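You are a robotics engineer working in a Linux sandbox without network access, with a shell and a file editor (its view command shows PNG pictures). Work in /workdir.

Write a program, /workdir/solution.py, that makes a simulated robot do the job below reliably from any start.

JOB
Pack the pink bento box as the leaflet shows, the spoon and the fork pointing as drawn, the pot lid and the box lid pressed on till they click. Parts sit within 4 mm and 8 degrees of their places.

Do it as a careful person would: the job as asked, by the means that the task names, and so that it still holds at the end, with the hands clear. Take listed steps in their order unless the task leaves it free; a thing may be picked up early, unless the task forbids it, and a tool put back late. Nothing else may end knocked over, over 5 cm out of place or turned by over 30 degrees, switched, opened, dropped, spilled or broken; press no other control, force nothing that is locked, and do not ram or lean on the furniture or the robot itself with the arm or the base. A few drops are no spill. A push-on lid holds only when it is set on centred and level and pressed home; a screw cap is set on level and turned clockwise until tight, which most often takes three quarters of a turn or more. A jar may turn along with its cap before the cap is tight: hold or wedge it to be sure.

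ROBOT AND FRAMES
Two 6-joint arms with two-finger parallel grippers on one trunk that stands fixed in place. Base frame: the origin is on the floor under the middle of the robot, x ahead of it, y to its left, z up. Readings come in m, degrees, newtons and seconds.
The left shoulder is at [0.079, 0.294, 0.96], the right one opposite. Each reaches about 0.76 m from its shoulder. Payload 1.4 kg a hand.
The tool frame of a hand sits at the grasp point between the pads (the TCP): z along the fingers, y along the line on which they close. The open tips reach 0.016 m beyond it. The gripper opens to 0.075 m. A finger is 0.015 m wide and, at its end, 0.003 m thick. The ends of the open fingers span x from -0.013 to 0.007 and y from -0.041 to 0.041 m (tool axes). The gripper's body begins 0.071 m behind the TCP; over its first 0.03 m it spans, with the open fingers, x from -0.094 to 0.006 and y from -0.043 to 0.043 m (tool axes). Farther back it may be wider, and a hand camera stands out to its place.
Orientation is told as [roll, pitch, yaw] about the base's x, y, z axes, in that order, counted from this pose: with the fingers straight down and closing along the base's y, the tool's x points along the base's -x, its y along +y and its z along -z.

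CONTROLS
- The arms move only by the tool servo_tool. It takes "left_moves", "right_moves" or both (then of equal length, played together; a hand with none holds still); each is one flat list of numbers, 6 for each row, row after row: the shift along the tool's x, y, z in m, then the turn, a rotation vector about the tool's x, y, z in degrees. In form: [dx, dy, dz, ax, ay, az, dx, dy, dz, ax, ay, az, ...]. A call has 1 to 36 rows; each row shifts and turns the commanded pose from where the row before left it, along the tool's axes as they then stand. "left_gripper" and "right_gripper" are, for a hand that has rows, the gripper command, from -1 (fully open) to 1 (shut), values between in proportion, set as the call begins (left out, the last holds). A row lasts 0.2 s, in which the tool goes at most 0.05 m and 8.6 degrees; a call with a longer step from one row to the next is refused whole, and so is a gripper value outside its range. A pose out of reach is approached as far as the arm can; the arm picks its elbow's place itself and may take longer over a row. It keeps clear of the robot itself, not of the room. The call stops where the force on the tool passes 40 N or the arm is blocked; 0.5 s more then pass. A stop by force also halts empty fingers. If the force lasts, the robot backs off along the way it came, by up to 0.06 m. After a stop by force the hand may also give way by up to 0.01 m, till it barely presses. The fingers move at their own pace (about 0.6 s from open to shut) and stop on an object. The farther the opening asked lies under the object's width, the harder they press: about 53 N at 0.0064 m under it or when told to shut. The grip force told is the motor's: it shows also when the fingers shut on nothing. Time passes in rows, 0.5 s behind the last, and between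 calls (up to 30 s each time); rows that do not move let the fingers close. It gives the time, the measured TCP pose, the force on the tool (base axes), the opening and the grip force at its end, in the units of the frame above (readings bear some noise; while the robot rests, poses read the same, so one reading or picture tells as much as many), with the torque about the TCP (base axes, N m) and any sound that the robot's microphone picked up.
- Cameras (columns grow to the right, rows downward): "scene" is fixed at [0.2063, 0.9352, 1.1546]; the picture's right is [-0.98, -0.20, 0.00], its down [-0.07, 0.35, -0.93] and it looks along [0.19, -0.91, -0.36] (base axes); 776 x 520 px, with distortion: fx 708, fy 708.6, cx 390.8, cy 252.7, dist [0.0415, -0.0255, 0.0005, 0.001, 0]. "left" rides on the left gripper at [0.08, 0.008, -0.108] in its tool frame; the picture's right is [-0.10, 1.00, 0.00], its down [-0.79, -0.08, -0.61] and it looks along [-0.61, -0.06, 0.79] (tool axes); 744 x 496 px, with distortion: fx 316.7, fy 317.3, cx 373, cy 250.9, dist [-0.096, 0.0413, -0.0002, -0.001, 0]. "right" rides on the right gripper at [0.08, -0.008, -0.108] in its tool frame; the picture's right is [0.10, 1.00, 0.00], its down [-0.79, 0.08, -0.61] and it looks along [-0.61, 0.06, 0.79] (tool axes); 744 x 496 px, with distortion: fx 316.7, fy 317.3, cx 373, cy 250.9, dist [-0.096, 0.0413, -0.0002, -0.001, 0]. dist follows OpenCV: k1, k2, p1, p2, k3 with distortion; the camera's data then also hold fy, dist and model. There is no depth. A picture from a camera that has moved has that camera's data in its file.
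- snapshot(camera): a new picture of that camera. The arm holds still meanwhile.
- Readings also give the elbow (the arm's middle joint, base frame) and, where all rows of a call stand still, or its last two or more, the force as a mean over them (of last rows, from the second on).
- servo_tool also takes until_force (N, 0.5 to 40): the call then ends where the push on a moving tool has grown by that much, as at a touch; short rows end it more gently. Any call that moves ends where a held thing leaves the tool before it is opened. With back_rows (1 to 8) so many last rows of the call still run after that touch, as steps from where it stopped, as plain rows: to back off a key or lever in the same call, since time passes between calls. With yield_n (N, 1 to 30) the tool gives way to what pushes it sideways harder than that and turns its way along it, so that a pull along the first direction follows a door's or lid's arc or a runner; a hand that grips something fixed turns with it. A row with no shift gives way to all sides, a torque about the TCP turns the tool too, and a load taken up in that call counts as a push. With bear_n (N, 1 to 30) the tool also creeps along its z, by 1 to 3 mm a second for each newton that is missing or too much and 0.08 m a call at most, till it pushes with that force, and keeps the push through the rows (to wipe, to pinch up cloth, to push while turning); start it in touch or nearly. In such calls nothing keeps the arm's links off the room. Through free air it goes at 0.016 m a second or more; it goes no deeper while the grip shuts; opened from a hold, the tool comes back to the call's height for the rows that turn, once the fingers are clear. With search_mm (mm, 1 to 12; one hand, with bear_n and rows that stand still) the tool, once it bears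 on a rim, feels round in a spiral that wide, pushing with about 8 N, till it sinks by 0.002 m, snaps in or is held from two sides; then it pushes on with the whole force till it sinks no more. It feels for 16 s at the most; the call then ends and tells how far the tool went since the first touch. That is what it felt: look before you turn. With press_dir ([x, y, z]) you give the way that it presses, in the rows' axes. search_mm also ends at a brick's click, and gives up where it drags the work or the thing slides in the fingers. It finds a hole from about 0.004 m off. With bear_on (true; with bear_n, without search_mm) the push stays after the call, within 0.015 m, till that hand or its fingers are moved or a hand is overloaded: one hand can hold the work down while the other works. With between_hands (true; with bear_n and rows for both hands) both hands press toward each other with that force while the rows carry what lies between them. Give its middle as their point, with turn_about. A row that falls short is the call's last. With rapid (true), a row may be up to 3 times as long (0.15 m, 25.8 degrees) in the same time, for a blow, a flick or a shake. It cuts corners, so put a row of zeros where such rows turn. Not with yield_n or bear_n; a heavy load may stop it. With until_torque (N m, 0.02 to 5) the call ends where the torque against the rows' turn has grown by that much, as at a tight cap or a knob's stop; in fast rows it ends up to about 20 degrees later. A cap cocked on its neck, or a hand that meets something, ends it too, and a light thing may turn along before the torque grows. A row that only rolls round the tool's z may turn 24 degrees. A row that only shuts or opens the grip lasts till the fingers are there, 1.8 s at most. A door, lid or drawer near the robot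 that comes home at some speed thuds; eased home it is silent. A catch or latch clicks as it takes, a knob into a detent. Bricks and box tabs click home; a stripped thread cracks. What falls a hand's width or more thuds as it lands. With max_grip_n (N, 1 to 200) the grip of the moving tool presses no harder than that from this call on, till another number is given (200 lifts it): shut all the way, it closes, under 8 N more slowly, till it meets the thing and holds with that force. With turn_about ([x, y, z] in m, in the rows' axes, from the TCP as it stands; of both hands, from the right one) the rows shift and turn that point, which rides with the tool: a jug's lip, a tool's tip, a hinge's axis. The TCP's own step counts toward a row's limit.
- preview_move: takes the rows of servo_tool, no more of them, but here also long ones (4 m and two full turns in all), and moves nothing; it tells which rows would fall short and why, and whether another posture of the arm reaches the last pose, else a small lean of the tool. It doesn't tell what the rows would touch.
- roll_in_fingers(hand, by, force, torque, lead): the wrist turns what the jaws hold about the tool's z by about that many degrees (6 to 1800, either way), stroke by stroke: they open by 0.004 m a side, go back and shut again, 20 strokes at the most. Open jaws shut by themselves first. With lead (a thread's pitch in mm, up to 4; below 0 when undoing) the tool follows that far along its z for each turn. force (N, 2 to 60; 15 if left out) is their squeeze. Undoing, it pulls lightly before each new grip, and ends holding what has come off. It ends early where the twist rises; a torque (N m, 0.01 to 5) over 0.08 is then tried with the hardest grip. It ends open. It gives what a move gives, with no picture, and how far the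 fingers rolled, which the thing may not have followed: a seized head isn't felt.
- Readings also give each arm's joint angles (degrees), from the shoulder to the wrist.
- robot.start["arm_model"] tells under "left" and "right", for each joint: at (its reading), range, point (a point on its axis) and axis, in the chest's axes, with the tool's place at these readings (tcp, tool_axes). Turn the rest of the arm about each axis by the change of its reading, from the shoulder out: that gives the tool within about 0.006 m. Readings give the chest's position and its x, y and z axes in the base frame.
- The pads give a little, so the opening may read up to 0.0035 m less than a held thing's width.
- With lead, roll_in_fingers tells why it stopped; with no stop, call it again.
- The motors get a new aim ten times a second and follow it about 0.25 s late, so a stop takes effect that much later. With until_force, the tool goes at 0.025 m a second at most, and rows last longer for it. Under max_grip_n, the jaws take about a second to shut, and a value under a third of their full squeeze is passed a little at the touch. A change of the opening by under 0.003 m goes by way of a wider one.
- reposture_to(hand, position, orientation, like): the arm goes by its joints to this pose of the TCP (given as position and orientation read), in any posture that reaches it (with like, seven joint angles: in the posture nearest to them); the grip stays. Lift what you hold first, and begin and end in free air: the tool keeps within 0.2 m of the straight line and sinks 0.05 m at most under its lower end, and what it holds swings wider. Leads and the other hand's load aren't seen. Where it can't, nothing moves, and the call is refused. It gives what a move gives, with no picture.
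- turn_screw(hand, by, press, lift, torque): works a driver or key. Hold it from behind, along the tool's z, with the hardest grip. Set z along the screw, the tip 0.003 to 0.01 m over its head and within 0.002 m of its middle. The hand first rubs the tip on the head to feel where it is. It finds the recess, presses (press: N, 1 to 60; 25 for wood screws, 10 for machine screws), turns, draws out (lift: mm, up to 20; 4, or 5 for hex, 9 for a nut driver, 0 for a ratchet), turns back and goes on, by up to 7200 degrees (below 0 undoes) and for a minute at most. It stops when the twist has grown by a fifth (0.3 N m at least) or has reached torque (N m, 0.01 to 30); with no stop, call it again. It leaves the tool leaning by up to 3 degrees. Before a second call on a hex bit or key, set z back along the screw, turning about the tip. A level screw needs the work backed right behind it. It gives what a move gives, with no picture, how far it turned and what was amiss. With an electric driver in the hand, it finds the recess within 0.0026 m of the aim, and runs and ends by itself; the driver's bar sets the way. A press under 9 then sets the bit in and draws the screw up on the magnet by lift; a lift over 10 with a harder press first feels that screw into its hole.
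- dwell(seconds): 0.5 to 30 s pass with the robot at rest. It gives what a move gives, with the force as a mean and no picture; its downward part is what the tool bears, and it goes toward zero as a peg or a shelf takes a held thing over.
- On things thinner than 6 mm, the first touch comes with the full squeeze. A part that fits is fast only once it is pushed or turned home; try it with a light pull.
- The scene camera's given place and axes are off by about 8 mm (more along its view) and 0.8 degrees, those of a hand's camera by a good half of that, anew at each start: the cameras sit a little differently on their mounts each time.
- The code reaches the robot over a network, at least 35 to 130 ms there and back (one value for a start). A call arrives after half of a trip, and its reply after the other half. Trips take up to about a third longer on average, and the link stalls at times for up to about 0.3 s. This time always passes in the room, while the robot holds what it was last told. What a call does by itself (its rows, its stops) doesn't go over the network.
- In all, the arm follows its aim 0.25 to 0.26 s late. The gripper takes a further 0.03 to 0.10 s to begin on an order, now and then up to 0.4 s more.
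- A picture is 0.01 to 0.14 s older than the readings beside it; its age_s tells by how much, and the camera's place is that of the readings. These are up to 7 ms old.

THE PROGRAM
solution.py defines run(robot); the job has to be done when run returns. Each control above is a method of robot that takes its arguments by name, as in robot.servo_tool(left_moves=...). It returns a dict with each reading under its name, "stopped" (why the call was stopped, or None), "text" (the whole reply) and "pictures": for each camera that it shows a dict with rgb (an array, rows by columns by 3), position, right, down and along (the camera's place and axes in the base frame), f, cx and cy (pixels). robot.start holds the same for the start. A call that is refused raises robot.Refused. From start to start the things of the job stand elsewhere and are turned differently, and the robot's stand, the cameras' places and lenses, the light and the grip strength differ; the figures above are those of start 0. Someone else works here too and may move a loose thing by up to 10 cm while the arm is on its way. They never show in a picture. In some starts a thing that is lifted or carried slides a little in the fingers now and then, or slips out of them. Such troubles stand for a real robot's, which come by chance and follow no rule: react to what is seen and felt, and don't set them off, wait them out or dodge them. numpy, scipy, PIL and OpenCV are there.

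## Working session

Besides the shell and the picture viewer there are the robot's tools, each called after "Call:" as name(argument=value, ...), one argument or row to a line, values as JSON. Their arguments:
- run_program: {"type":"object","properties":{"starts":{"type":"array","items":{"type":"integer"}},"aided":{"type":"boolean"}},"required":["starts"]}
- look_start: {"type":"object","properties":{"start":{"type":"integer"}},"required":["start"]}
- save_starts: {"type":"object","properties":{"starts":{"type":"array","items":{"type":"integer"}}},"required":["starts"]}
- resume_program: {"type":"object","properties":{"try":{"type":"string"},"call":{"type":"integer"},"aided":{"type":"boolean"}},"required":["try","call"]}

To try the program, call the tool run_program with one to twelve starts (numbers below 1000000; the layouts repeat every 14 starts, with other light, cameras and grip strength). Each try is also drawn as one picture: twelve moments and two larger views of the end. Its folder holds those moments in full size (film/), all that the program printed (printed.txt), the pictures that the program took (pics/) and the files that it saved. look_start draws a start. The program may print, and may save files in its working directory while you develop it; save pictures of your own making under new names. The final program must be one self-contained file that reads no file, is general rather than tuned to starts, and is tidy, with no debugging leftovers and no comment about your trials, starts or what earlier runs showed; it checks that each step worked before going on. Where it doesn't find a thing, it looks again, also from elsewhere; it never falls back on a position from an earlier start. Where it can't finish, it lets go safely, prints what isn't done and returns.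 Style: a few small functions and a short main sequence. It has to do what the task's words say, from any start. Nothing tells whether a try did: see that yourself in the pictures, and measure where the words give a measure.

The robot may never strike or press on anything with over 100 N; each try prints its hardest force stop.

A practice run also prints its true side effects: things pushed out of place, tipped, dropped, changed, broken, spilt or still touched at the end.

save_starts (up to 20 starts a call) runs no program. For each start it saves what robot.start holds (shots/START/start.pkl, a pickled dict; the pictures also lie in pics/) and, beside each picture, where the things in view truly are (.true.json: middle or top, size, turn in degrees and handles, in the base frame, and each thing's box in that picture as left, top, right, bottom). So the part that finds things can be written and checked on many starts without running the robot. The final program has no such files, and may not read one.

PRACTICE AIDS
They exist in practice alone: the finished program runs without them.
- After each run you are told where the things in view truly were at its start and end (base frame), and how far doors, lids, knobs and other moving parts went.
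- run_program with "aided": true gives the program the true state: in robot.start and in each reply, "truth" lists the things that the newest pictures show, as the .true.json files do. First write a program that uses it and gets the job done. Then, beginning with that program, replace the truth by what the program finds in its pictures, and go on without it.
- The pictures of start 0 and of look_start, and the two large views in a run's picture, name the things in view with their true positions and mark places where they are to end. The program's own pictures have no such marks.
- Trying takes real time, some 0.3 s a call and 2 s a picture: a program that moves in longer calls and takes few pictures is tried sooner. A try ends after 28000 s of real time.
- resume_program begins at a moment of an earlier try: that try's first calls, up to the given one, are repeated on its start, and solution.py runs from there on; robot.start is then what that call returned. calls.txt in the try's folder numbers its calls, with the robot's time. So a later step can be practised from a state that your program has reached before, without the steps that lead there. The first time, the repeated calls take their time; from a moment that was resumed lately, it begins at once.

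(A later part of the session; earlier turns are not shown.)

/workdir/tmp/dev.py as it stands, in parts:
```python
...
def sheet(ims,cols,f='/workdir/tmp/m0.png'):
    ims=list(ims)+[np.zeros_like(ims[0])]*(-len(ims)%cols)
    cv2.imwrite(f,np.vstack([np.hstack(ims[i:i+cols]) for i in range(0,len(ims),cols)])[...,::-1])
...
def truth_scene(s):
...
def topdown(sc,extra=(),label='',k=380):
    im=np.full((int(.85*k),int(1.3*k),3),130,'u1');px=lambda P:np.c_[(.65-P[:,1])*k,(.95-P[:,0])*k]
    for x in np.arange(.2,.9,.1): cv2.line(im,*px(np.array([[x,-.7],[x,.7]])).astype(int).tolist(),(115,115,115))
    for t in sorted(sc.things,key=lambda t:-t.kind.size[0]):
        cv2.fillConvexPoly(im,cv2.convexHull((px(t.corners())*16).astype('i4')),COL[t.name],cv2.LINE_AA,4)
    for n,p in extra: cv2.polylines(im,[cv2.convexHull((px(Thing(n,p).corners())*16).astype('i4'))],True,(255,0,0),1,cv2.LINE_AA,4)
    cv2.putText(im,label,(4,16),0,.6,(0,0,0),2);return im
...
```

```bash
cd /workdir/tmp; cat src/g_skills.py
```

```text
# ---------------------------------------------------------------- looking and picking up

STILL = np.zeros(6)
PADS = frame(z=0.008)


def refit(scene, view, thing, covariance, guess=None, reach=12):
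    guess = thing.pose if guess is None else guess
    return fit(view, thing.kind.edges, guess, covariance, reach, [scene.solids(guess[:3, 3], 0.15, thing)])


def like(pose, earlier, period):
    """Of the poses in which a thing looks the same, the one turned least from the earlier one."""
    turn = wrap(yaw_of(earlier) - yaw_of(pose))
    return pose @ frame(yaw=period * round(turn / period) if period else turn)


def spot(scene, view, thing):
    """Finds a loose thing where it was last seen, or round about; tells whether it did."""
    loosely = prior = doubt(6, 2, 0.5, 4)
    if 'divider' in thing.name and abs(unit((inv(thing.pose) @ view.pose)[:3, 3])[1]) < 0.25:
        prior = loosely * np.diag([1e-4, 1, 1e-3, 1, 1e-2, 1])  # seen edge-on, it only shows how it lies across
    best = refit(scene, view, thing, prior, reach=24 if thing.kind.size[1] > 100 else 12)
    if best.score < 0.6 or best.seen < 0.25:
        for leaflet in scene.named('leaflet'):
            view.hide(leaflet.corners())
        guesses = (guess for guess in candidates(view, thing.kind, thing.pose[:3, 3], 0.14) if scene.vacant(guess, thing))
        for found in [refit(scene, view, thing, loosely, guess) for guess in islice(guesses, 3)]:
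            if (found.seen > 0.4 and abs(found.pose - thing.pose)[2, 3] < 6 * MM
                    and found.score > max(best.score * (best.seen > 0.25) + 0.1, 0.6)):
                best = found
    if best.score > 0.4 and best.seen > 0.25:
        thing.pose = like(best.pose, thing.pose, thing.kind.period)
        return True
    return False


def view_from_above(arm, point, height=0.135):
    arm.other.park()
    heading = np.degrees(np.arctan2(*(point - arm.base)[1::-1]))
    arm.travel(arm.drawn_in(frame(*point[:2], TABLE + height, yaw=heading) @ pointing(-0.04, 0, 0, 0, 5)), opening=OPEN)
    return arm.view()


def holds(arm, thing):
    width = HOLDS[thing.name].width * MM
    return max(width - 6 * MM, 0.3 * width) < arm.opening < width + 3 * MM


def pick(scene, thing, way):
    """Grips the thing; gives its pose in the tool's frame."""
    arm, grasp, planned = way.arm, way.turn @ way.grasp, thing.pose
    arm.other.park()
    if 'divider' in thing.name:
        sides = [raised(planned @ frame(y=y) @ grasp, HOVER + 0.02) for y in (0.09, -0.09)]
        arm.travel(min(sides, key=lambda tool: norm(tool[:3, 3] - arm.base)), opening=way.opening)
        spot(scene, arm.view(), thing)
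        arm.follow(raised(planned @ grasp, HOVER))
    else:
        arm.travel(raised(planned @ grasp, HOVER), opening=way.opening)
    for heights, leeway in (((35, 20, 8), 0.02), ((3, 0), 0.008)):
        seen = spot(scene, arm.view(), thing)
        if not seen or norm(step_of(inv(planned) @ thing.pose) / [leeway, leeway, 1, 1, 1, 0.3]) > 1:
            raise Trouble(f'the {thing.name} is not where it was')
        planned = thing.pose
        for height in heights:
            arm.follow(raised(planned @ grasp, height * MM), touching=height < 5)
    slid = step_of(inv(arm.pose) @ planned @ grasp) * [1, 0, 1, 0, 1, 0]
    arm.send([STILL] * 2, 0, max_grip_n=HOLDS[thing.name].force)
    if not holds(arm, thing):
        arm.send([STILL] * 2, way.opening)
        raise Trouble(f'the {thing.name} was not gripped')
    return motion(slid) @ inv(way.grasp)


# ---------------------------------------------------------------- carrying

RIM = 0.058
# How a thing may sit off in the fingers, and how many pixels that makes: as gripped, shifted, or turned
SLIDES = [(np.diag(np.r_[np.array([shift, 0.4, shift]) * MM, np.radians([0.4, turn, 0.4])] ** 2), reach)
          for shift, turn, reach in ((1.2, 1, 6), (5, 1, 24), (5, 10, 24))]


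class Carry:
    """A thing on its way to a place, which is given in the frame of the box or else of the base.

    Offsets from the place are in mm and degrees, along and about the axes of that frame.
    """

    def __init__(self, scene, thing, way, place, box=None):
        self.scene, self.thing, self.way, self.arm, self.place, self.box = scene, thing, way, way.arm, place, box
        self.gripped = self.held = None

    @property
    def goal(self):
        return self.box.pose @ self.place if self.box else self.place

    @property
    def axes(self):
        axes = self.box.pose.copy() if self.box else np.eye(4)
        axes[:3, 3] = self.goal[:3, 3]
        return axes

    @property
    def offset(self):
        step = step_of(inv(self.axes) @ self.arm.pose @ self.held @ inv(self.goal) @ self.axes)
        return np.r_[step[:3] / MM, np.degrees(step[3:])]

    def tool(self, x=0, y=0, z=0, **angles):
        return self.axes @ frame(x * MM, y * MM, z * MM, **angles) @ inv(self.axes) @ self.goal @ inv(self.held)

    def take(self):
        self.gripped = self.held = pick(self.scene, self.thing, self.way)

    def check(self, done):
        self.thing.pose = self.arm.pose @ self.held
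        if not holds(self.arm, self.thing):
            raise Trouble(f'the {self.thing.name} slipped out')
        return done

    def lift(self):
        for height in (0.015, HOVER - 0.015):
            self.check(self.arm.follow(raised(self.arm.pose, height), stride=0.015))

    def go(self, touching=False, push=0, **offset):
        return self.check(self.arm.follow(self.tool(**offset), stride=0.015, touching=touching, push=push))

    def lower(self, *heights, **offset):
        for height in heights:
            self.go(z=height, **offset)

    def look(self, first=False):
        """Measures how the thing sits in the hand, and where the box is."""
        view, thing, tool = self.arm.view(), self.thing, self.arm.pose
        in_pads = inv(PADS) @ self.gripped
        edges = [edge._replace(corners=apply(in_pads, edge.corners)) for edge in thing.kind.edges]
        others = [self.scene.solids(tool[:3, 3], 0.15, thing)]
        best = firm = None
        for prior, reach in SLIDES:
            found = fit(view, edges, tool @ PADS, prior, reach, others)
            firm = firm or found
            if not best or found.score > max(best.score + 0.12, 0.45):
                best = found
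        if best.score > 0.4:
            self.held = inv(tool) @ best.pose @ in_pads
        if best is not firm:
            self.gripped = self.held
        thing.pose = tool @ self.held
        if self.box and first and not spot(self.scene, view, self.box):
            raise Trouble('the box is not where it was')
        if self.box and not first:
            found = refit(self.scene, view, self.box, doubt(2, 1.5, 0.5, 1))
            self.box.pose = found.pose if found.score > 0.4 and found.seen > 0.15 else self.box.pose
        return view

    def arrive(self, **offset):
        self.lift()
        offset.setdefault('z', (RIM - self.place[2, 3]) / MM + 15 if self.box else 30)
        self.check(self.arm.travel(self.tool(**offset)))
        self.look(first=True)
        return offset['z']

    def release(self):
        self.arm.follow(self.arm.pose, touching=True)
        self.thing.pose, self.held = levelled(self.goal), None
        self.arm.send([STILL] * 2, (HOLDS[self.thing.name].width + LET_GO) * MM)
        self.arm.follow(self.arm.pose @ frame(z=-0.02), stride=0.01)
        self.arm.follow(raised(self.arm.pose, HOVER - 0.015))

    def give_up(self):
        """Frees the hand; what it still holds is set down where there is room."""
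        if self.held is not None and holds(self.arm, self.thing):
            near = self.thing.pose[:3, 3] + 0.12 * unit(self.arm.base - self.thing.pose[:3, 3])
            self.box, self.place = None, free_pose(self.scene, self.thing, [yaw_of(self.thing.pose)], near[:2])
            with suppress(Trouble):
                return lay(self)
        self.arm.follow(raised(self.arm.pose, HOVER))


# ---------------------------------------------------------------- setting down

NUDGES = (0, 0, 1.5, -1.5, 0, 3, -3, 0)


def settle(carry, height=2):
    """Lets go once the thing is right over its place."""
    for leeway in (1, 1.2, 1.5, 2, 2):
        carry.go(touching=True, z=height)
        if norm(carry.offset[:2]) < leeway and carry.offset[2] < height + 1.5:
            break
    carry.release()


def lay(carry, last=2):
    height = carry.arrive()
    carry.lower(*np.linspace(height - 5, 25, 3))
    carry.look()
    carry.lower(*np.linspace(25, last, 5)[1:-1])
    settle(carry, last)


def lay_in_cup(carry):
    """The fingers stay above the cup, for they would jam in it."""
    carry.place[:2, 3] = (inv(carry.box.pose) @ carry.scene.named('cup')[0].pose)[:2, 3]
    lay(carry, 12)


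def slot(carry, across, height):
    """Lowers a thing between ribs or pegs of this height. Across them lies the box's x (0) or y (1)."""
    for nudge in NUDGES:
        carry.go(z=height + 13, **dict(zip('xy', carry.offset[:2] * [across, 1 - across])))
        carry.look()
        aim = dict(zip('xy', np.where(np.arange(2) == across, nudge, carry.offset[:2])))
        carry.lower(height + 8, height + 4, **aim)
        if abs(carry.offset[across] - nudge) < 1.2:
            carry.go(touching=True, z=height - 7, **aim)
            carry.look()
            if carry.offset[2] < height - 3 and abs(carry.offset[across]) < 3:
                for z in (height / 2, 2, -3):
                    carry.go(touching=True, z=z, **dict(zip('xy', carry.offset[:2])))
                return carry.release()
    raise Trouble(f'the {carry.thing.name} does not go in')


def slot_long(carry):
    height = carry.arrive(yaw=25)
    carry.lower(height - 5, height - 11, 48, yaw=25)
    carry.go(touching=True, z=47, yaw=10)
    carry.go(touching=True, z=47)
    slot(carry, 0, 35)


def slot_short(carry):
    height = carry.arrive(x=-7)
    carry.lower(height - 5, height - 11, 48, x=-7)
    carry.go(touching=True, z=47, x=2.5)
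    slot(carry, 1, 35)


def lay_cutlery(carry):
    height = carry.arrive()
    carry.go(z=height - 6)
    slot(carry, 1, 6)


def clicked(arm):
    return any(sound in arm.state['text'] for sound in ('click', 'snap'))


def press_home(carry, forces):
    for force in forces:
        carry.go(push=force, **dict(zip('xyz', carry.offset)))
        if clicked(carry.arm):
            return True
    return False


def cap_pot(carry):
    height = carry.arrive()
    pot, place = carry.scene.named('pot')[0], carry.place.copy()
    for nudge in NUDGES:
        carry.lower(height - 5, 25)
        view = carry.look()
        pot.pose = refit(carry.scene, view, pot, doubt(2, 0.3, 0.3, 1), carry.box.pose @ frame(*carry.place[:2, 3], 0.004)).pose
        carry.place[:2, 3] = (inv(carry.box.pose) @ pot.pose)[:2, 3]
        ahead = unit((inv(carry.axes) @ carry.arm.pose)[:2, 0])
        aim = dict(zip('xy', nudge * ahead))
        carry.lower(18, 13, 9, **aim)
        carry.go(touching=True, z=0, **aim)
        if press_home(carry, (5, 9, 14)):
            carry.place = place
            return settle(carry, carry.offset[2] + 2)
    raise Trouble('the pot lid does not click')


def hook_in(carry, height, side):
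    """Brings one corner in first, from inside (1) or outside (-1) the wall, and lays the rest level against it."""
    x, y = np.sign(apply(inv(carry.axes), carry.arm.base)[:2])

    def stage(z, shift, tilt, touching=True):
        carry.go(touching, x=x * side * shift, y=y * side * shift, z=z, roll=-y * 7 * tilt, pitch=x * 5 * tilt)

    stage(height + 25, -3.5, 1, False)
    stage(height + 17, -3.5, 1, False)
    stage(height + 4, -3.5, 1)
    stage(height + 3, 3, 1)
    stage(height - 3, 4.5, 0.5)
    stage(height - 9, 6, 0)


def arrive_beside(carry, height):
    """A wide thing hides the box from above, so the box is looked at from beside it."""
    carry.arrive(y=125 * np.sign(apply(inv(carry.axes), carry.arm.base)[1]), z=height)


def nest_deck(carry):
    for _ in range(3):
        arrive_beside(carry, 50)
        carry.go(z=50)
        carry.look()
        hook_in(carry, 19, 1)
        carry.go(touching=True, z=-2, **dict(zip('xy', carry.offset)))
        if carry.offset[2] < 4:
            return carry.release()
    raise Trouble('the deck does not go in')


def close_box(carry):
    for _ in range(3):
        arrive_beside(carry, 40)
        carry.go(z=40)
        carry.look()
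        hook_in(carry, 9, -1)
        if press_home(carry, (5, 12, 20, 28)):
            return carry.release()
    raise Trouble('the lid does not click')
```

```bash
cd /workdir/tmp; cat src/h_main.py harness.py x5.py dev.py rep.py st.py t2.py ed.py
```

```text
# ---------------------------------------------------------------- the job

Step = namedtuple('Step', 'name x y z yaw set_down')  # the place in the box as the leaflet shows it
STEPS = [
    Step('long divider', 0, 0, 4, 90, slot_long),
    Step('short divider', 43.3, 0, 4, 0, slot_short),
    *[Step('roll', x, y, 4, 0, lay) for x, y in product((-22.4, -63.4), (27.4, -27.4))],
    Step('pot', 43.3, 28.3, 4, 0, lay),
    Step('cup', 43.3, -28.3, 4, 0, lay),
    Step('pot lid', 43.3, 28.3, 18, 0, cap_pot),
    Step('tomato', 43.3, -28.3, 7, 0, lay_in_cup),
    Step('deck', 0, 0, 39, 0, nest_deck),
    Step('fork', 0, -30, 42, 0, lay_cutlery),
    Step('spoon', 0, 30, 42, 0, lay_cutlery),
    Step('lid', 0, 0, 49, 0, close_box),
]
STATION = (0.4, 0.0)
LOOSE = ('roll', 'pot', 'cup', 'pot lid', 'tomato', 'fork', 'spoon')  # nothing guides these to their places


def place_of(step):
    return frame(step.x * MM, step.y * MM, step.z * MM, yaw=step.yaw)


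def survey(scene):
    shots = scene.tour(SURVEY)
    for arm in scene.arms:
        calibrate_camera(arm, [shot for shot in shots if shot.arm is arm])
    calibrate_arms(scene.arms, shots)
    views = scene.take_stock(shots)
    if any(map(scene.missing, SEARCH_ORDER)):
        views += scene.take_stock(scene.tour(SECOND_SURVEY))
    if any(map(scene.missing, HOLDS)):
        raise Trouble('not found: ' + ', '.join(filter(scene.missing, HOLDS)))
    scene.orient_box(views)


def search(scene, thing):
    """Looks for a thing round about where it was last seen, then all over the table."""
    point = thing.pose[:3, 3]
    thing.pose = scene.standing(thing.pose)
    for height, arm in product((0.135, 0.22), sorted(scene.arms, key=lambda arm: norm(arm.base - point))):
        if norm((arm.base - point)[:2]) < 0.75 and spot(scene, view_from_above(arm, point, height), thing):
            return
    scene.things.remove(thing)
    scene.take_stock(scene.tour(SECOND_SURVEY + SURVEY[:3]))
    if scene.missing(thing.name):
        raise Trouble(f'the {thing.name} is nowhere to be seen')
    found = scene.named(thing.name)[-1]
    thing.pose = like(found.pose, thing.pose, thing.kind.period)
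    scene.things[scene.things.index(found)] = thing


def bring(scene, thing, place, set_down, box=None):
    """Brings a thing to a place, by way of a stop where one grip will not do for both."""
    for _ in range(7):
        move, stop = plan(scene, thing, box.pose @ place if box else place)
        if move.cost == np.inf:
            raise Trouble(f'the {thing.name} is out of reach')
        direct = stop is None
        carry = Carry(scene, thing, move.pick, (place if direct else stop) @ move.place.turn, box if direct else None)
        try:
            carry.take()
            if direct:
                return set_down(carry)
            lay(carry)
        except Trouble as trouble:
            print(f'Trying again: {trouble}.')
            carry.give_up()
            if carry.gripped is not None and box:
                search(scene, box)
            search(scene, thing)
    raise Trouble(f'the {thing.name} could not be brought to its place')


def station_box(scene):
    """Sets the box lengthwise before the robot, where both arms are steady; small things there go aside."""
    box = scene.box
    small = [thing for thing in scene.things if thing.name in LOOSE]
    station = Thing('box', free_pose(scene, box, [180, 165, 195], STATION, small))
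    for thing in small:
        if gap(np.array([block(176, 116, 18, -9, 58)]) @ inv(station.pose), thing.corners()).min() < 0.02:
            scene.things.append(station)
            aside = free_pose(scene, thing, [yaw_of(thing.pose)], (0.42, -0.25 if thing.kind.period else 0.25))
            scene.things.remove(station)
            bring(scene, thing, aside, lay)
    bring(scene, box, station.pose, lay)


def inspect(scene, arm, packed):
    """Looks into the box. Gives, for each packed thing that is seen about at its place, by how much it misses it."""
    box = scene.box
    view = view_from_above(arm, box.pose[:3, 3])
    if not any(thing.name == 'lid' for thing in packed) and not spot(scene, view, box):
        return {}
    for thing, place in packed.items():
        thing.pose = box.pose @ place
    misses = {}
    for thing, place in packed.items():
        guess = box.pose @ place
        found = refit(scene, view, thing, doubt(4 if thing.name in LOOSE + ('lid',) else 1, 0.2, 0.2, 2), guess)
        if found.score > 0.4 and found.seen > 0.4:
            thing.pose = like(found.pose, guess, thing.kind.period)
            misses[thing] = (thing.pose - guess)[:2, 3]
    return misses


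def shift(scene, thing, miss):
    """Makes up for a small miss without lifting the thing out."""
    way = min(ways(scene, thing, thing.pose, True), key=cost_of)
    carry = Carry(scene, thing, way, np.eye(4))
    try:
        carry.take()
        carry.place = way.arm.pose @ carry.held
        carry.place[:2, 3] = thing.pose[:2, 3] - miss
        settle(carry)
    except Trouble as trouble:
        print(f'Trying again: {trouble}.')
        carry.give_up()


def straighten(scene, packed, misses):
    """Shifts the loose things till they all sit well at their places. The pot goes by its lid, the tomato by its cup."""
    named = {thing.name: thing for thing in packed}
    for tolerance in (2.5, 2.5, 2.8, 3.2, 3.5):
        tomato = misses.pop(named.get('tomato'), None)
        if tomato is not None and named['cup'] in misses and norm(tomato) > 3.3 * MM:
            misses[named['cup']] = tomato * (1 + 1 * MM / norm(tomato)) / 2 + misses[named['cup']] / 2
        loose = [thing for thing in misses if thing.name in LOOSE and not (thing.name == 'pot' and 'pot lid' in named)]
        newest = list(packed)[-1].name
        off = [thing for thing in loose if norm(misses[thing]) > (tolerance if thing.name == newest else 3.3) * MM]
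        if not off:
            return
        shift(scene, off[0], misses[off[0]])
        misses = inspect(scene, scene.busy, packed)


def pack(scene, step, packed):
    box, place = scene.box, place_of(step)
    thing = min((thing for thing in scene.named(step.name) if thing not in packed),
                key=lambda thing: norm((thing.pose - box.pose)[:3, 3]))
    for _ in range(3):
        bring(scene, thing, place, step.set_down, box)
        for arm in (scene.busy, scene.busy.other):
            misses = inspect(scene, arm, packed | {thing: place})
            if thing in misses:
                packed[thing] = place
                return straighten(scene, packed, misses)
        search(scene, thing)
    raise Trouble(f'the {thing.name} does not stay in its place')


def run(robot):
    scene, packed = Scene(robot), {}
    try:
        survey(scene)
        station_box(scene)
        for step in STEPS:
            pack(scene, step, packed)
        print('The box is packed and closed.')
    except (Trouble, robot.Refused) as trouble:
        print(f'Stopped: {trouble}. Not packed:', ', '.join(step.name for step in STEPS[len(packed):]))
    for arm in scene.arms:
        arm.park()
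import pickle, time, os, glob, traceback, builtins
def print(*a,**k):
    with open('log.txt','a') as f: builtins.print(*a,file=f)
np.set_printoptions(suppress=True,linewidth=200,precision=1,legacy='1.25')
NAME={'pink bento box':'box','long white divider':'long divider','short teal divider':'short divider','rice roll':'roll','white sauce pot':'pot','yellow fluted cup':'cup','green pot lid':'pot lid','cherry tomato':'tomato','cream cutlery deck':'deck','orange baby fork':'fork','blue baby spoon':'spoon','teal bento lid':'lid','blue tray':'blue tray','yellow tray':'yellow tray','bento box leaflet':'leaflet'}
def tpose(t): return frame(*t['centre'][:2],t['foot_top_z'][0],yaw=t['yaw'])
def e6(M): return step_of(M)*np.r_[[1e3]*3,[57.3]*3]
def p6(M): return np.r_[M[:3,3]*1e3,angles_of(M)]
def f1(v): return '['+' '.join(f'{x:.1f}' for x in v)+']'
def note(r): return ' '.join([r['stopped'] or '']+[l for l in r['text'].split('\n') if not l.startswith(('time','left','right','chest')) and l.strip()]).strip()
class Spy:
    def __init__(s,robot): s.r=robot;s.start=robot.start;s.n=s.last=0;s.calls=[];s.shots=[];s.truth=None;s.scene=None;s.Refused=robot.Refused
    def __getattr__(s,name):
        def call(**k):
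            r=getattr(s.r,name)(**k);s.n+=1
            if name!='snapshot':
                s.last=s.n
                if note(r): print(f'   [{s.n}] !!',note(r)[:300])
            s.calls.append((s.n,name,k,{a:b for a,b in r.items() if a!='pictures'}))
            if name=='snapshot':
                s.truth=r.get('truth');p=dict(r['pictures'][k['camera']]);p['rgb']=cv2.imencode('.png',np.asarray(p['rgb'],'u1'))[1]
                s.shots.append(dict(n=s.n,cam=k['camera'],pic=p,truth=s.truth,**dump(s.scene)));s.shots[-1]['read']={a:b for a,b in s.shots[-1]['read'].items()}
            return r
        return call
def dump(sc): return dict(read={k:v for k,v in sc.arms[0].state.items() if k not in('pictures','truth')},arms=[(a.mount,a.errors,a.gains) for a in sc.arms],trail=[a.trail.copy() for a in sc.arms],things=[(t.name,t.pose.copy()) for t in sc.things])
def restore(sc,d):
    for a,(m,e,g) in zip(sc.arms,d['arms']): a.mount,a.errors,a.gains=m,e,g
    sc.things=[Thing(n,p) for n,p in d['things']]
    for a,t in zip(sc.arms,d.get('trail',[])): a.trail=t
def finish(spy): pickle.dump(dict(calls=spy.calls,shots=spy.shots,end=dump(spy.scene)),open('log.pkl','wb'))
def compare(sc,T):
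    out=[]
    for th in sc.things:
        c=[t for t in T if NAME.get(t['name'])==th.name]
        if not c: out.append(f'{th.name} ?');continue
        t=min(c,key=lambda t:norm(th.pose[:2,3]-t['centre'][:2]));e=e6(inv(tpose(t))@th.pose)
        if norm(e[:2])>6 or abs(wrap(e[5],360 if th.name=='box' else th.kind.period or 1))>5: out.append(f"{th.name} {norm(e[:2]):.0f}"+(f"/{wrap(e[5],360 if th.name=='box' else th.kind.period):.0f}" if th.kind.period else ''))
    print('STOCK',len(sc.things),', '.join(out))
def tr(name,near=None):
    c=[t for t in SPY.truth or [] if NAME.get(t['name'])==name]
    if not c: return None
    return min(c,key=lambda t:norm(np.array(t['centre'][:2])-(near[:2,3] if near is not None else 0)))
def rel(name,near,place):
    t,b=tr(name,near),tr('box')
    if not t or not b: return '?'
    M=inv(tpose(b))@tpose(t);return f"{f1((M-place)[:3,3]*1e3)} yaw {wrap(yaw_of(M)-yaw_of(place),KINDS[name].period or 1e-9):.1f} tilt {t['tilt']}"
def terr(th):
    t=tr(th.name,th.pose)
    if not t: return '?'
    return f"{f1(e6(inv(like(tpose(t),th.pose,th.kind.period))@th.pose))} tilt {t['tilt']}"
def cp(tag,**extra):
    d=dump(SPY.scene);d['extra']=extra;d['n']=SPY.last;pickle.dump(d,open(f'cp_{SPY.last}.pkl','wb'));print(f'== {tag} call {SPY.last} t={d["read"]["time"]:.0f} cpu={time.process_time():.0f}')
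def begin(robot):
    global SPY
    cv2.setNumThreads(1)
    SPY=Spy(robot);sc=SPY.scene=Scene(SPY)
    if robot.start['time']>0:
        for f in sorted(glob.glob('/workdir/runs/*/cp_*.pkl'),reverse=True)[:3000]:
            d=pickle.load(open(f,'rb'))
            if abs(d['read']['time']-robot.start['time'])<3 and all(norm(np.array(d['read'][k])-robot.start[k])<.002 for k in('left_position','right_position')):
                restore(sc,d);SPY.n=SPY.last=d['n'];print('resumed',f,d['read']['time'],robot.start['time']);return sc,d['extra']
        raise SystemExit('no checkpoint')
    return sc,None
_refit,_fit,_plan,_pick=refit,fit,plan,pick
LASTFITS=[]
def fit(view,edges,guess,*a):
    f=_fit(view,edges,guess,*a);LASTFITS.append((guess,f));return f
def refit(scene,view,thing,covariance,guess=None,reach=12):
    f=_refit(scene,view,thing,covariance,guess,reach);g=thing.pose if guess is None else guess
    if not QUIET or thing.name=='box': print(f"   [{SPY.n}] fit {thing.name} {f.score:.2f}/{f.seen:.2f} moved {f1(e6(inv(g)@f.pose))} true {terr(Thing(thing.name,f.pose))}")
    SPY.shots[-1].setdefault('fits',[]).append((thing.name,g,tuple(f),dump(scene)['things'])+((thing,) if QUIET else ()));return f
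def plan(scene,thing,goal):
    m,stop=_plan(scene,thing,goal);g=goal if stop is None else stop
    if m.cost<np.inf:
        a=m.pick.arm;A,B=thing.pose@m.pick.turn@m.pick.grasp,g@m.place.turn@m.place.grasp
        print(f"  plan {thing.name} {a.name} {m.pick.cost:.1f} {p6(A).round()} b{a.posture(A).bend:.0f} -> {m.place.cost:.1f} {p6(B).round()} b{a.posture(B).bend:.0f}",'STOP' if stop is not None else '')
    return m,stop
def pick(scene,thing,way):
    h=_pick(scene,thing,way);print(f"   [{SPY.n}] gripped w {way.arm.opening*1e3:.1f} slid {f1(e6(h@way.grasp))}");return h
def sc_(c,tag): a=c.arm;print(f"   [{SPY.n}] {tag} off {f1(c.offset)} F {f1(a.reading('contact_force'))} w {a.opening*1e3:.1f}")
_go,_look,_release=Carry.go,Carry.look,Carry.release
def go(c,touching=False,push=0,**o): r=_go(c,touching,push,**o);sc_(c,'go'+'T'*touching+(f' P{push}' if push else '')+' '+' '.join(f'{k[0] if k!="yaw" else k}{v:.1f}' for k,v in o.items()));return r
def look(c,*a,**k):
    h=c.held;LASTFITS.clear()
    try: return _look(c,*a,**k)
    finally:
        (g,f),(_,s),(_,s2)=LASTFITS[:3]
        SPY.shots[-1].setdefault('fits',[]).insert(0,(c.thing.name,c.thing.pose,(c.thing.pose,f.score,f.seen,None),dump(c.scene)['things']));SPY.shots[-1]['carry']=dict(name=c.thing.name,guess=g,held0=h,held=c.held,gripped=c.gripped,place=c.place.copy(),box=c.box and c.box.pose,offset=c.offset)
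        sc_(c,f'look {f.score:.2f},{s.score:.2f},{s2.score:.2f}/{f.seen:.2f} {f1(e6(c.held@inv(h)))}{" SLID" if c.held is c.gripped and c.held is not h else ""} true '+(rel(c.thing.name,c.thing.pose,c.place) if c.box else terr(c.thing)))
def release(c):
    if c.box and c.thing.name in WATCH: c.arm.shoot();sc_(c,'before release true '+rel(c.thing.name,c.goal,c.place))
    _release(c)
WATCH=['roll','pot','cup','tomato']
Carry.go,Carry.look,Carry.release=go,look,release
_inspect,_shift=inspect,shift
def inspect(sc,arm,packed):
    global QUIET
    QUIET=True;m=_inspect(sc,arm,packed);QUIET=False;F={id(x[4]):x for x in SPY.shots[-1].get('fits',[])};SPY.shots[-1]['packed']=[(sc.things.index(t),p) for t,p in packed.items()]
    out=[]
    for t,p in packed.items():
        if id(t) in F and (t is list(packed)[-1] or t.name in LOOSE and F[id(t)][2][2]>.4):
            out.append(f"{t.name} {F[id(t)][2][1]:.2f}/{F[id(t)][2][2]:.2f} {f1(m[t]@sc.box.pose[:2,:2]*1e3) if t in m else '-'}={rel(t.name,sc.box.pose@p,p).split(' yaw')[0]}")
    SPY.shots[-1]['fits']=[x[:4] for x in SPY.shots[-1].get('fits',[])]
    print(f'   [{SPY.n}] INSPECT {arm.name[0]}','; '.join(out));return m
def shift(sc,th,miss): print('  SHIFT',th.name,f1(miss@sc.box.pose[:2,:2]*1e3));_shift(sc,th,miss)
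QUIET=False
def run(robot):
    sc,ex=begin(robot)
    try:
        if ex is None:
            survey(sc);compare(sc,[t for s in SPY.shots for t in s['truth'] or []]);ex=dict(i=-1,packed=[]);cp('surveyed',**ex)
        if ex['i']<0: station_box(sc)
        packed={sc.things[k]:place_of(STEPS[j]) for j,k in enumerate(ex['packed'])}
        for i in range(max(ex['i'],0),LAST+1):
            cp(f'step {i} {STEPS[i].name if i<14 else ""}',i=i,packed=[sc.things.index(t) for t in packed])
            if i==LAST: break
            pack(sc,STEPS[i],packed);th=list(packed)[-1];print('  END',th.name,rel(th.name,th.pose,place_of(STEPS[i])))
            if i==9: print('  ALL',' '.join(rel(t.name,sc.box.pose@p,p).split(' yaw')[0] for t,p in packed.items()))
    except Exception: print('FAIL',traceback.format_exc()[-700:])
    finally:
        for a in sc.arms: a.park()
        finish(SPY)
LAST=14
import sys,pickle,glob,time
sys.path.insert(0,'/workdir/tmp')
for f in sorted(glob.glob('/workdir/tmp/src/[a-h]*_*.py')): exec(compile(open(f).read(),f,'exec'))
cv2.setNumThreads(1)
np.set_printoptions(suppress=True,linewidth=180,precision=2,legacy='1.25')
def tool_of(read,h): return frame(*read[h+'_position'],*read[h+'_orientation'])@DOWNWARD
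def crop(v,pose,edges,size=300,label='',others=(),pad=1.15):
    u=v.project(apply(pose,np.vstack([e.corners for e in edges]))).clip([0,0],[744,496]);c=(u.min(0)+u.max(0))/2;w=max((u.max(0)-u.min(0)).max()*pad+16,50);sc=size/w
    im=cv2.warpAffine(np.clip(v.rgb,0,255).astype('u1'),np.array([[sc,0,size/2-c[0]*sc],[0,sc,size/2-c[1]*sc]]),(size,size),flags=cv2.INTER_CUBIC)
    for e in edges:
        P=edge_marks(v,pose,e,2,others)[0]
        for u in (v.project(apply(pose,P))-c)*sc+size/2: cv2.circle(im,(int(u[0]*8),int(u[1]*8)),6,(0,255,0) if e.colour not in('green','teal') else (255,0,255),-1,cv2.LINE_AA,3)
    im=np.ascontiguousarray(im[::-1,::-1]);cv2.putText(im,label,(3,14),0,.45,(0,0,0),3);cv2.putText(im,label,(3,14),0,.45,(255,255,255),1);return im
def sheet(ims,cols,f='/workdir/tmp/m0.png'):
    ims=list(ims)+[np.zeros_like(ims[0])]*(-len(ims)%cols)
    cv2.imwrite(f,np.vstack([np.hstack(ims[i:i+cols]) for i in range(0,len(ims),cols)])[...,::-1])
def tpose(t): return frame(*t['centre'][:2],t['foot_top_z'][0],yaw=t['yaw'])
def e6(M): return step_of(M)*np.r_[[1e3]*3,[57.3]*3]
def hsv(c): return cv2.cvtColor(np.array(c,'f4').reshape(1,-1,3)/255,cv2.COLOR_RGB2HSV)[0]
_LOG={}
def load(s,run='010'):
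    if (s,run) not in _LOG: _LOG[s,run]=pickle.load(open(f'/workdir/runs/{run}_start{s}/log.pkl','rb'))
    return _LOG[s,run]
def mkarms():
    A=[Arm(None,h,{}) for h in('left','right')];A[0].other,A[1].other=A[1],A[0];return A
def mkshot(A,l): 
    if l['pic']['rgb'].ndim<3: l['pic']['rgb']=cv2.imdecode(l['pic']['rgb'],1)
    return Shot([a for a in A if a.name==l['cam']][0],l['pic'],{a:(tool_of(l['read'],a.name),l['read'][a.name+'_gripper_width']) for a in A})
NAME={'pink bento box':'box','long white divider':'long divider','short teal divider':'short divider','rice roll':'roll','white sauce pot':'pot','yellow fluted cup':'cup','green pot lid':'pot lid','cherry tomato':'tomato','cream cutlery deck':'deck','orange baby fork':'fork','blue baby spoon':'spoon','teal bento lid':'lid','blue tray':'blue tray','yellow tray':'yellow tray','bento box leaflet':'leaflet'}
def calarms(s):
    A=mkarms()
    for a,(m,e,g) in zip(A,pickle.load(open(f'/workdir/tmp/arms{s}.pkl','rb'))): a.mount,a.errors,a.gains=m,e,g
    return A
def rectify(v,M,xs,ys,sc=5):
    U,V=np.meshgrid(np.arange(*xs,1/sc),np.arange(ys[1],ys[0],-1/sc));uv=v.project(apply(M,np.stack([U,V,0*U],-1)*MM)).astype('f4')
    im=cv2.remap(np.clip(v.rgb,0,255).astype('u1'),uv,None,cv2.INTER_CUBIC)
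    for x in range(xs[0]//10*10,xs[1],10):
        for y in range(ys[0]//10*10,ys[1],10): cv2.circle(im,(int((x-xs[0])*sc),int((ys[1]-y)*sc)),1 if x and y else 2,(255,0,0),-1)
    return im
class R0: start={}
def truth_scene(s):
    import json
    sc=Scene(R0);T={}
    for f in glob.glob(f'/workdir/shots/{s}/pics/*.true.json')+glob.glob(f'/workdir/shots/{s}/*.true.json'):
        d=json.load(open(f))
        for t in (d if isinstance(d,list) else d.get('things',d)): T[NAME[t['name']],tuple(t['centre'])]=t
    sc.things=[Thing(k[0],tpose(t)) for k,t in sorted(T.items())]
    sh=sc.named('short divider')[0].pose
    if not sc.named('blue tray'): sc.things.append(Thing('blue tray',frame(sh[0,3]-.115,sh[1,3]+.068,TABLE,yaw=90)))
    if not sc.named('yellow tray'): sc.things.append(Thing('yellow tray',frame(sh[0,3]-.115,sh[1,3]-.462,TABLE,yaw=90)))
    return sc
def runlog(run):
    if run not in _LOG: _LOG[run]=pickle.load(open(glob.glob(f'/workdir/runs/{run}*/log.pkl')[0],'rb'))
    return _LOG[run]
def replay(run,n):
    l=[s for s in runlog(run)['shots'] if s['n']==n][0];sc=Scene(R0)
    for a,(m,e,g) in zip(sc.arms,l['arms']): a.mount,a.errors,a.gains=m,e,g
    sc.arms[0].state.update(l['read']);sc.things=[Thing(n,p) for n,p in l['things']];shot=mkshot(sc.arms,l)
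    return sc,shot.arm,shot.arm.view(shot),l
def overlay(v,items,scale=1):
    im=cv2.resize(np.clip(v.rgb,0,255).astype('u1'),None,fx=scale,fy=scale,interpolation=cv2.INTER_CUBIC)
    for pose,edges,others in items:
        for e in edges:
            for u in (v.project(apply(pose,edge_marks(v,pose,e,2,others)[0]))+.5)*scale-.5: cv2.circle(im,(int(u[0]*8),int(u[1]*8)),5,(0,255,0) if e.colour not in('green','teal') else (255,0,255),-1,cv2.LINE_AA,3)
    return np.ascontiguousarray(im[::-1,::-1])
def showfits(run,ns,cols=2,scale=1,box=None):
    ims=[]
    for n in ns:
        sc,a,v,l=replay(run,n);items=[]
        for name,g,f,things in l.get('fits',[])[:2]:
            oth=[np.concatenate([FAR_AWAY]+[Thing(m,p).solids() for m,p in things if not(m==name and norm(p[:3,3]-g[:3,3])<.02)])];items.append((f[0],KINDS[name].edges,oth))
        im=overlay(v,items,scale)
        if box: im=np.ascontiguousarray(im[int(box[1]*scale):int(box[3]*scale),int(box[0]*scale):int(box[2]*scale)])
        cv2.putText(im,f"{n} "+' '.join(f'{x[0]} {x[2][1]:.2f}' for x in l.get('fits',[])[:2]),(5,20),0,.6,(255,255,255),2);ims.append(im)
    sheet(ims,cols)
COL={'box':(240,130,160),'lid':(60,180,160),'deck':(230,220,170),'blue tray':(60,110,220),'yellow tray':(230,200,40),'leaflet':(255,255,255),'roll':(20,20,20),'pot':(250,250,250),'cup':(255,230,0),'pot lid':(40,160,40),'tomato':(230,20,20),'fork':(255,130,0),'spoon':(40,170,255),'long divider':(255,255,255),'short divider':(0,150,130)}
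def topdown(sc,extra=(),label='',k=380):
    im=np.full((int(.85*k),int(1.3*k),3),130,'u1');px=lambda P:np.c_[(.65-P[:,1])*k,(.95-P[:,0])*k]
    for x in np.arange(.2,.9,.1): cv2.line(im,*px(np.array([[x,-.7],[x,.7]])).astype(int).tolist(),(115,115,115))
    for t in sorted(sc.things,key=lambda t:-t.kind.size[0]):
        cv2.fillConvexPoly(im,cv2.convexHull((px(t.corners())*16).astype('i4')),COL[t.name],cv2.LINE_AA,4)
    for n,p in extra: cv2.polylines(im,[cv2.convexHull((px(Thing(n,p).corners())*16).astype('i4'))],True,(255,0,0),1,cv2.LINE_AA,4)
    cv2.putText(im,label,(4,16),0,.6,(0,0,0),2);return im
def show(items,cols=3,scale=1,box=None,k=2):
    ims=[]
    for run,n in items:
        sc,a,v,l=replay(run,n);its=[]
        for name,g,f,things,*_ in l.get('fits',[])[:k]:
            oth=[np.concatenate([FAR_AWAY]+[Thing(m,p).solids() for m,p in things if not(m==name and norm(p[:3,3]-g[:3,3])<.02)])];its.append((f[0],KINDS[name].edges,oth))
        im=overlay(v,its,scale)
        if box: im=np.ascontiguousarray(im[int(box[1]*scale):int(box[3]*scale),int(box[0]*scale):int(box[2]*scale)])
        cv2.putText(im,f"{run[-2:]}:{n} "+' '.join(f'{x[0]} {x[2][1]:.2f}' for x in l.get('fits',[])[:k]),(5,20),0,.6,(255,255,255),2);ims.append(im)
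    sheet(ims,cols)
def calls(run,a,b):
    for n,name,k,r in runlog(run)['calls']:
        if a<=n<=b and name!='snapshot':
            h='left' if 'left_moves' in k else 'right';print(n,h[0],np.array(r[h+'_position'])*1e3,r[h+'_orientation'],r[h+'_contact_force'],'w',r[h+'_gripper_width']*1e3,r[h+'_gripper_force'],k.get(h+'_gripper',''),len(k[h+'_moves'])//6,r['stopped'] or '')
import sys,glob,re,itertools
for r in sys.argv[1:]:
  for d in sorted(glob.glob(f'/workdir/runs/{r}*')):
    out=[];last=''
    for l in open(d+'/log.txt',errors='ignore'):
        l=l.strip()
        if l.startswith('=='): last=l
        if l.startswith('STOCK'): out.append(l.replace(' leaflet ?','').replace('STOCK ','S'))
        elif l.startswith('END'): out.append(re.sub(r' yaw -?0.0| tilt 0|END | 0.0(?=\])','',l).replace(' divider',''))
        elif l.startswith('SHIFT'): out.append('>'+l[6:].split(' [')[0])
        elif l.startswith('Trying'): out.append('!'+l[18:-1].replace('is not where it was','lost').replace('was not gripped','nogrip'))
        elif 'SLID' in l: out.append('SLID'+l.split(']')[0][1:])
        elif l.endswith('STOP'): out.append('stop')
        elif re.search(r'!! [^h]',l): out.append(l[:70])
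        elif re.search(r'Trouble:|Error|^Stopped',l): out.append(l.replace('<run_path>.','')[:90])
        elif l.startswith('ALL'): out.append('ALL '+' '.join(f'{(float(a)**2+float(b)**2)**.5:.1f}' for a,b in re.findall(r'\[(\S+) (\S+) ',l)[2:]))
    s=';'.join(out)+';'
    s=re.sub(r'((?:[^;]+;){1,2})\1+',lambda m:f'{len(m.group(0))//len(m.group(1))}x({m.group(1)[:-1]});',s)
    print('#',d.split('/')[-1],s,last[3:])
import sys,glob,re,numpy as np
np.set_printoptions(suppress=True,linewidth=200,precision=1)
V=lambda s:np.array(s.split(),float)
for name in sys.argv[2:]:
  print('##',name,'| plan yaw tilt bend | true-believed at looks... | before release: believed, error | end-before')
  for d in sorted(glob.glob(f'/workdir/runs/{sys.argv[1]}*')):
    cur=None
    for l in open(d+'/log.txt'):
        if m:=re.match(r'  plan (.*) (left|right) .*-> \S+ \[(.*)\] b(\d+) $',l): cur=[f"{d[-2:]} {m[2][0]} {V(m[3])[3:].astype(int)} b{m[4]}"] if m[1]==name else None;b=None
        if not cur: continue
        if m:=re.search(r'look (\S+?),.* true \[(.*?)\] yaw.* off \[(.*?)\]',l): cur.append(f"{m[1]}{V(m[2])-V(m[3])[:3]}")
        if m:=re.search(r'before release true \[(.*?)\] yaw.* off \[(.*?)\]',l): b=V(m[1]);cur.append(f"| {V(m[2])[:3]} e{b-V(m[2])[:3]}")
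        if 'INSPECT' in l:
            m=[x for x in l.split(';') if name+' 0' in x or name+' 1' in x];m=m and re.search(r'(\S+) (\[.*\]|-)=\[(.*)\]',m[-1])
            if m: cur.append(f"| d{(V(m[3])-b)[:2] if b is not None else ''} end{V(m[3])[:2]} insp {m[1]} {V(m[2][1:-1])-V(m[3])[:2] if m[2]!='-' else ''}")
            print(re.sub(r'\[ +','[',re.sub(' +',' ',' '.join(cur))));cur=None
from dev import *
PL=[('long divider',frame(z=.003,yaw=90)),('short divider',frame(.0433,0,.003))]+[('roll',frame(x*MM,y*MM,.005)) for x in(-22.4,-63.4) for y in(27.4,-27.4)]+[('pot',frame(.0433,.0283,.004)),('cup',frame(.0433,-.0283,.004)),('pot lid',frame(.0433,.0283,.018)),('tomato',frame(.0433,-.0283,.012)),('deck',frame(z=.039)),('fork',frame(0,-.03,.042)),('spoon',frame(0,.03,.042)),('lid',frame(z=.05))]
def d(sc,th,pose,w):
    if w.turn is None: return 'none'
    tool=pose@w.turn@w.grasp;hand=apply(tool,hand_points(w.opening))
    return f"{w.cost:4.1f} {angles_of(tool).round().astype(int)} tw{yaw_of(w.turn) if th.kind.period else 0:.0f} sl{w.arm.posture(tool).slack:.0f} b{w.arm.posture(tool).bend:.0f} rm{gap(sc.solids(pose[:3,3],.2,th),hand).min()*1e3:.0f}"
for s in map(int,sys.argv[1:]):
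    sc=truth_scene(s);t0=T0=time.time();box=sc.box
    P=free_pose(sc,box,[180,165,195],STATION,[t for t in sc.things if t.name in LOOSE]);print('layout',s,'box to',P[:2,3],round(yaw_of(P)),round(time.time()-t0))
    done=[]
    for name,pl in [('box',None)]+PL:
        th=[t for t in sc.named(name) if t not in done][0];goal=P if pl is None else box.pose@pl
        for k in range(3):
            t0=time.time();m,stop=plan(sc,th,goal);g=goal if stop is None else stop
            if m.cost>4.5 or stop is not None or k: print(f"  {name} {m.pick.arm.name[0]} | {d(sc,th,th.pose,m.pick)} | {d(sc,th,g,m.place)} | {'' if stop is None else (stop[:2,3],round(yaw_of(stop)))} {time.time()-t0:.0f}s",flush=True)
            th.pose=g
            if stop is None: break
        done.append(th)
    print('  total',round(time.time()-T0))
def sub(f,a,b,count=1):
    f='/workdir/tmp/'+(f if '/' in f or not f[1:3].count('_') else 'src/'+f)
    s=open(f).read();assert a in s,(f,a);assert count!=1 or s.count(a)==1,('many',f,a);open(f,'w').write(s.replace(a,b))
def between(f,a,b,new):
    f='/workdir/tmp/'+(f if '/' in f or not f[1:3].count('_') else 'src/'+f)
    s=open(f).read();i=s.index(a);j=s.index(b,i+1) if b else len(s);open(f,'w').write(s[:i]+new+s[j:])
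```

View /workdir/start0/pics/000_scene.png

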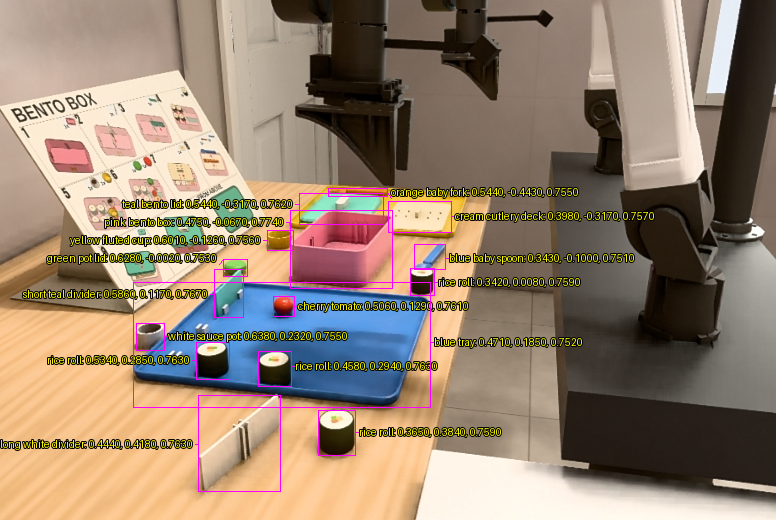

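```bash
cd /workdir/tmp; export OMP_NUM_THREADS=1 OPENBLAS_NUM_THREADS=1; python rep.py 022; cat > q2.py <<'E'
from dev import *
sheet([topdown(truth_scene(s),label=str(s),k=300) for s in range(14)],4)
E
python q2.py
```

```text
# 022_start28 S18;long [0.0 -0.0];short [0.7 0.2];roll [1.9 -1.0];roll [-0.1 0.8];>roll;roll [-0.1 0.7];>roll;!roll lost;roll [-2.1 0.5];pot [1.2 -1.1];cup [1.2 1.5];!pot lid lost;2x(>pot lid);pot lid [2.6 -1.9 1.0];2x(>cup);3x(!cup nogrip;>cup);!cup nogrip;tomato [3.2 1.5];ALL 2.2 0.2 1.1 2.2 1.2 2.3 1.2 3.5;deck [0.0 1.0 1.0];fork [-0.0 -0.0 2.0];spoon [0.0 0.0 2.0] yaw 1.0;3x(!box lost;!box lost);!box lost;Trouble: the lid could not be brought to its place; step 13 lid call 650 t=1012 cpu=268
# 022_start29 S18, roll 25;!roll lost;SLID183;long [1.0 -1.0];short [-0.3 -1.0] yaw 1.0;3x(>roll);2x(!roll lost;>roll);!roll lost;roll [4.4 -0.4];5x(>roll;!roll lost);roll [3.4 -1.6];5x(>roll;!roll lost);roll [11.1 -13.3];5x(>roll;!roll lost);roll [-0.2 1.3];3x(!pot nogrip;!pot nogrip);!pot nogrip;Trouble: the pot could not be brought to its place; step 6 pot call 562 t=1100 cpu=427
# 022_start30 S18;!box nogrip;SLID61;long [-1.0 0.1];short [0.7 -0.5];SLID163;roll [0.4 0.4];roll [0.4 -0.8];3x(>roll);roll [3.3 -1.3];>roll;roll [-1.6 0.7];5x(>pot;!pot lost);pot [2.6 -3.9];5x(>pot;!pot lost);cup [-0.3 -2.2];2x(>pot lid);pot lid [1.7 0.1 1.0];>cup;!cup lost;2x(>cup;!cup nogrip);2x(>cup;!cup lost);tomato [2.6 -3.3];ALL 1.5 1.4 1.3 1.7 2.1 2.7 2.1 4.2;deck [0.0 1.0 1.0];fork [-0.0 -0.0 2.0];>spoon;spoon [2.1 0.9 2.0];lid [0.0 0.0 1.0]; step 14  call 808 t=1303 cpu=349
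# 022_start31 S18 leaflet 161/0, cup 6;6x(stop;!long divider lost);stop;Trouble: the long divider could not be brought to its place; step 0 long divider call 84 t=141 cpu=90
# 022_start32 S18 leaflet 159/0, roll 22;!roll lost;2x(stop;!long divider lost);stop;!long divider nogrip;4x(stop;!long divider lost);Trouble: the long divider could not be brought to its place; step 0 long divider call 195 t=306 cpu=113
# 022_start33 S18, roll 16, cup 7;!roll lost;2x(!long divider does not go in);SLID353;long [-0.0 0.0];short [0.7 -0.3];4x(>roll;!roll lost);roll [2.8 -0.3];3x(>roll;!roll lost);roll [-0.1 -0.5];3x(>roll;!roll lost);2x(>roll);roll [0.7 2.1];5x(>roll;!roll nogrip);roll [-1.7 0.6];2x(>roll);!roll nogrip;2x(>roll);!roll nogrip;>roll;!roll nogrip;pot [1.2 -1.0];stop;5x(>roll;!roll nogrip);cup [1.4 0.8];3x(>roll;!roll nogrip);2x(>roll);!roll slipped out;pot lid [2.7 2.7 1.0];2x(>roll);2x(!roll nogrip;>roll);>roll;!roll nogrip;tomato [1.4 7.5];ALL 11.9 6.5 0.6 2.7 2.8 3.7 2.8 7.6;SLID1203;deck [0.0 0.0 1.0];fork [0.5 -0.7 2.0];spoon [0.7 -1.8 2.0] yaw 1.0;2x(!box lost;!box lost);!box lost;lid [0.0 0.0 1.0]; step 14  call 1470 t=2394 cpu=626
# 022_start34 S18, fork 7/5;long [1.0 0.0];short [-1.3 1.0];roll [2.4 -0.4];roll [2.4 1.4];!roll lost;roll [-0.6 -0.4];roll [1.4 0.4];5x(>pot;!pot lost);pot [-1.3 -7.3];5x(>pot;!pot lost);cup [-0.3 -0.7];2x(>pot lid;>pot lid);>pot lid;pot lid [8.0 -5.0 1.0];5x(>pot lid;!pot lid lost);tomato [0.2 -2.0];ALL 3.0 3.3 1.0 2.0 9.4 1.6 9.4 2.0;deck [-0.0 0.0 1.0] yaw -1.0;fork [-1.6 0.0 2.0] yaw 1.0;stop;!spoon slipped out;Trouble: the spoon is nowhere to be seen; step 12 spoon call 645 t=1028 cpu=319
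```

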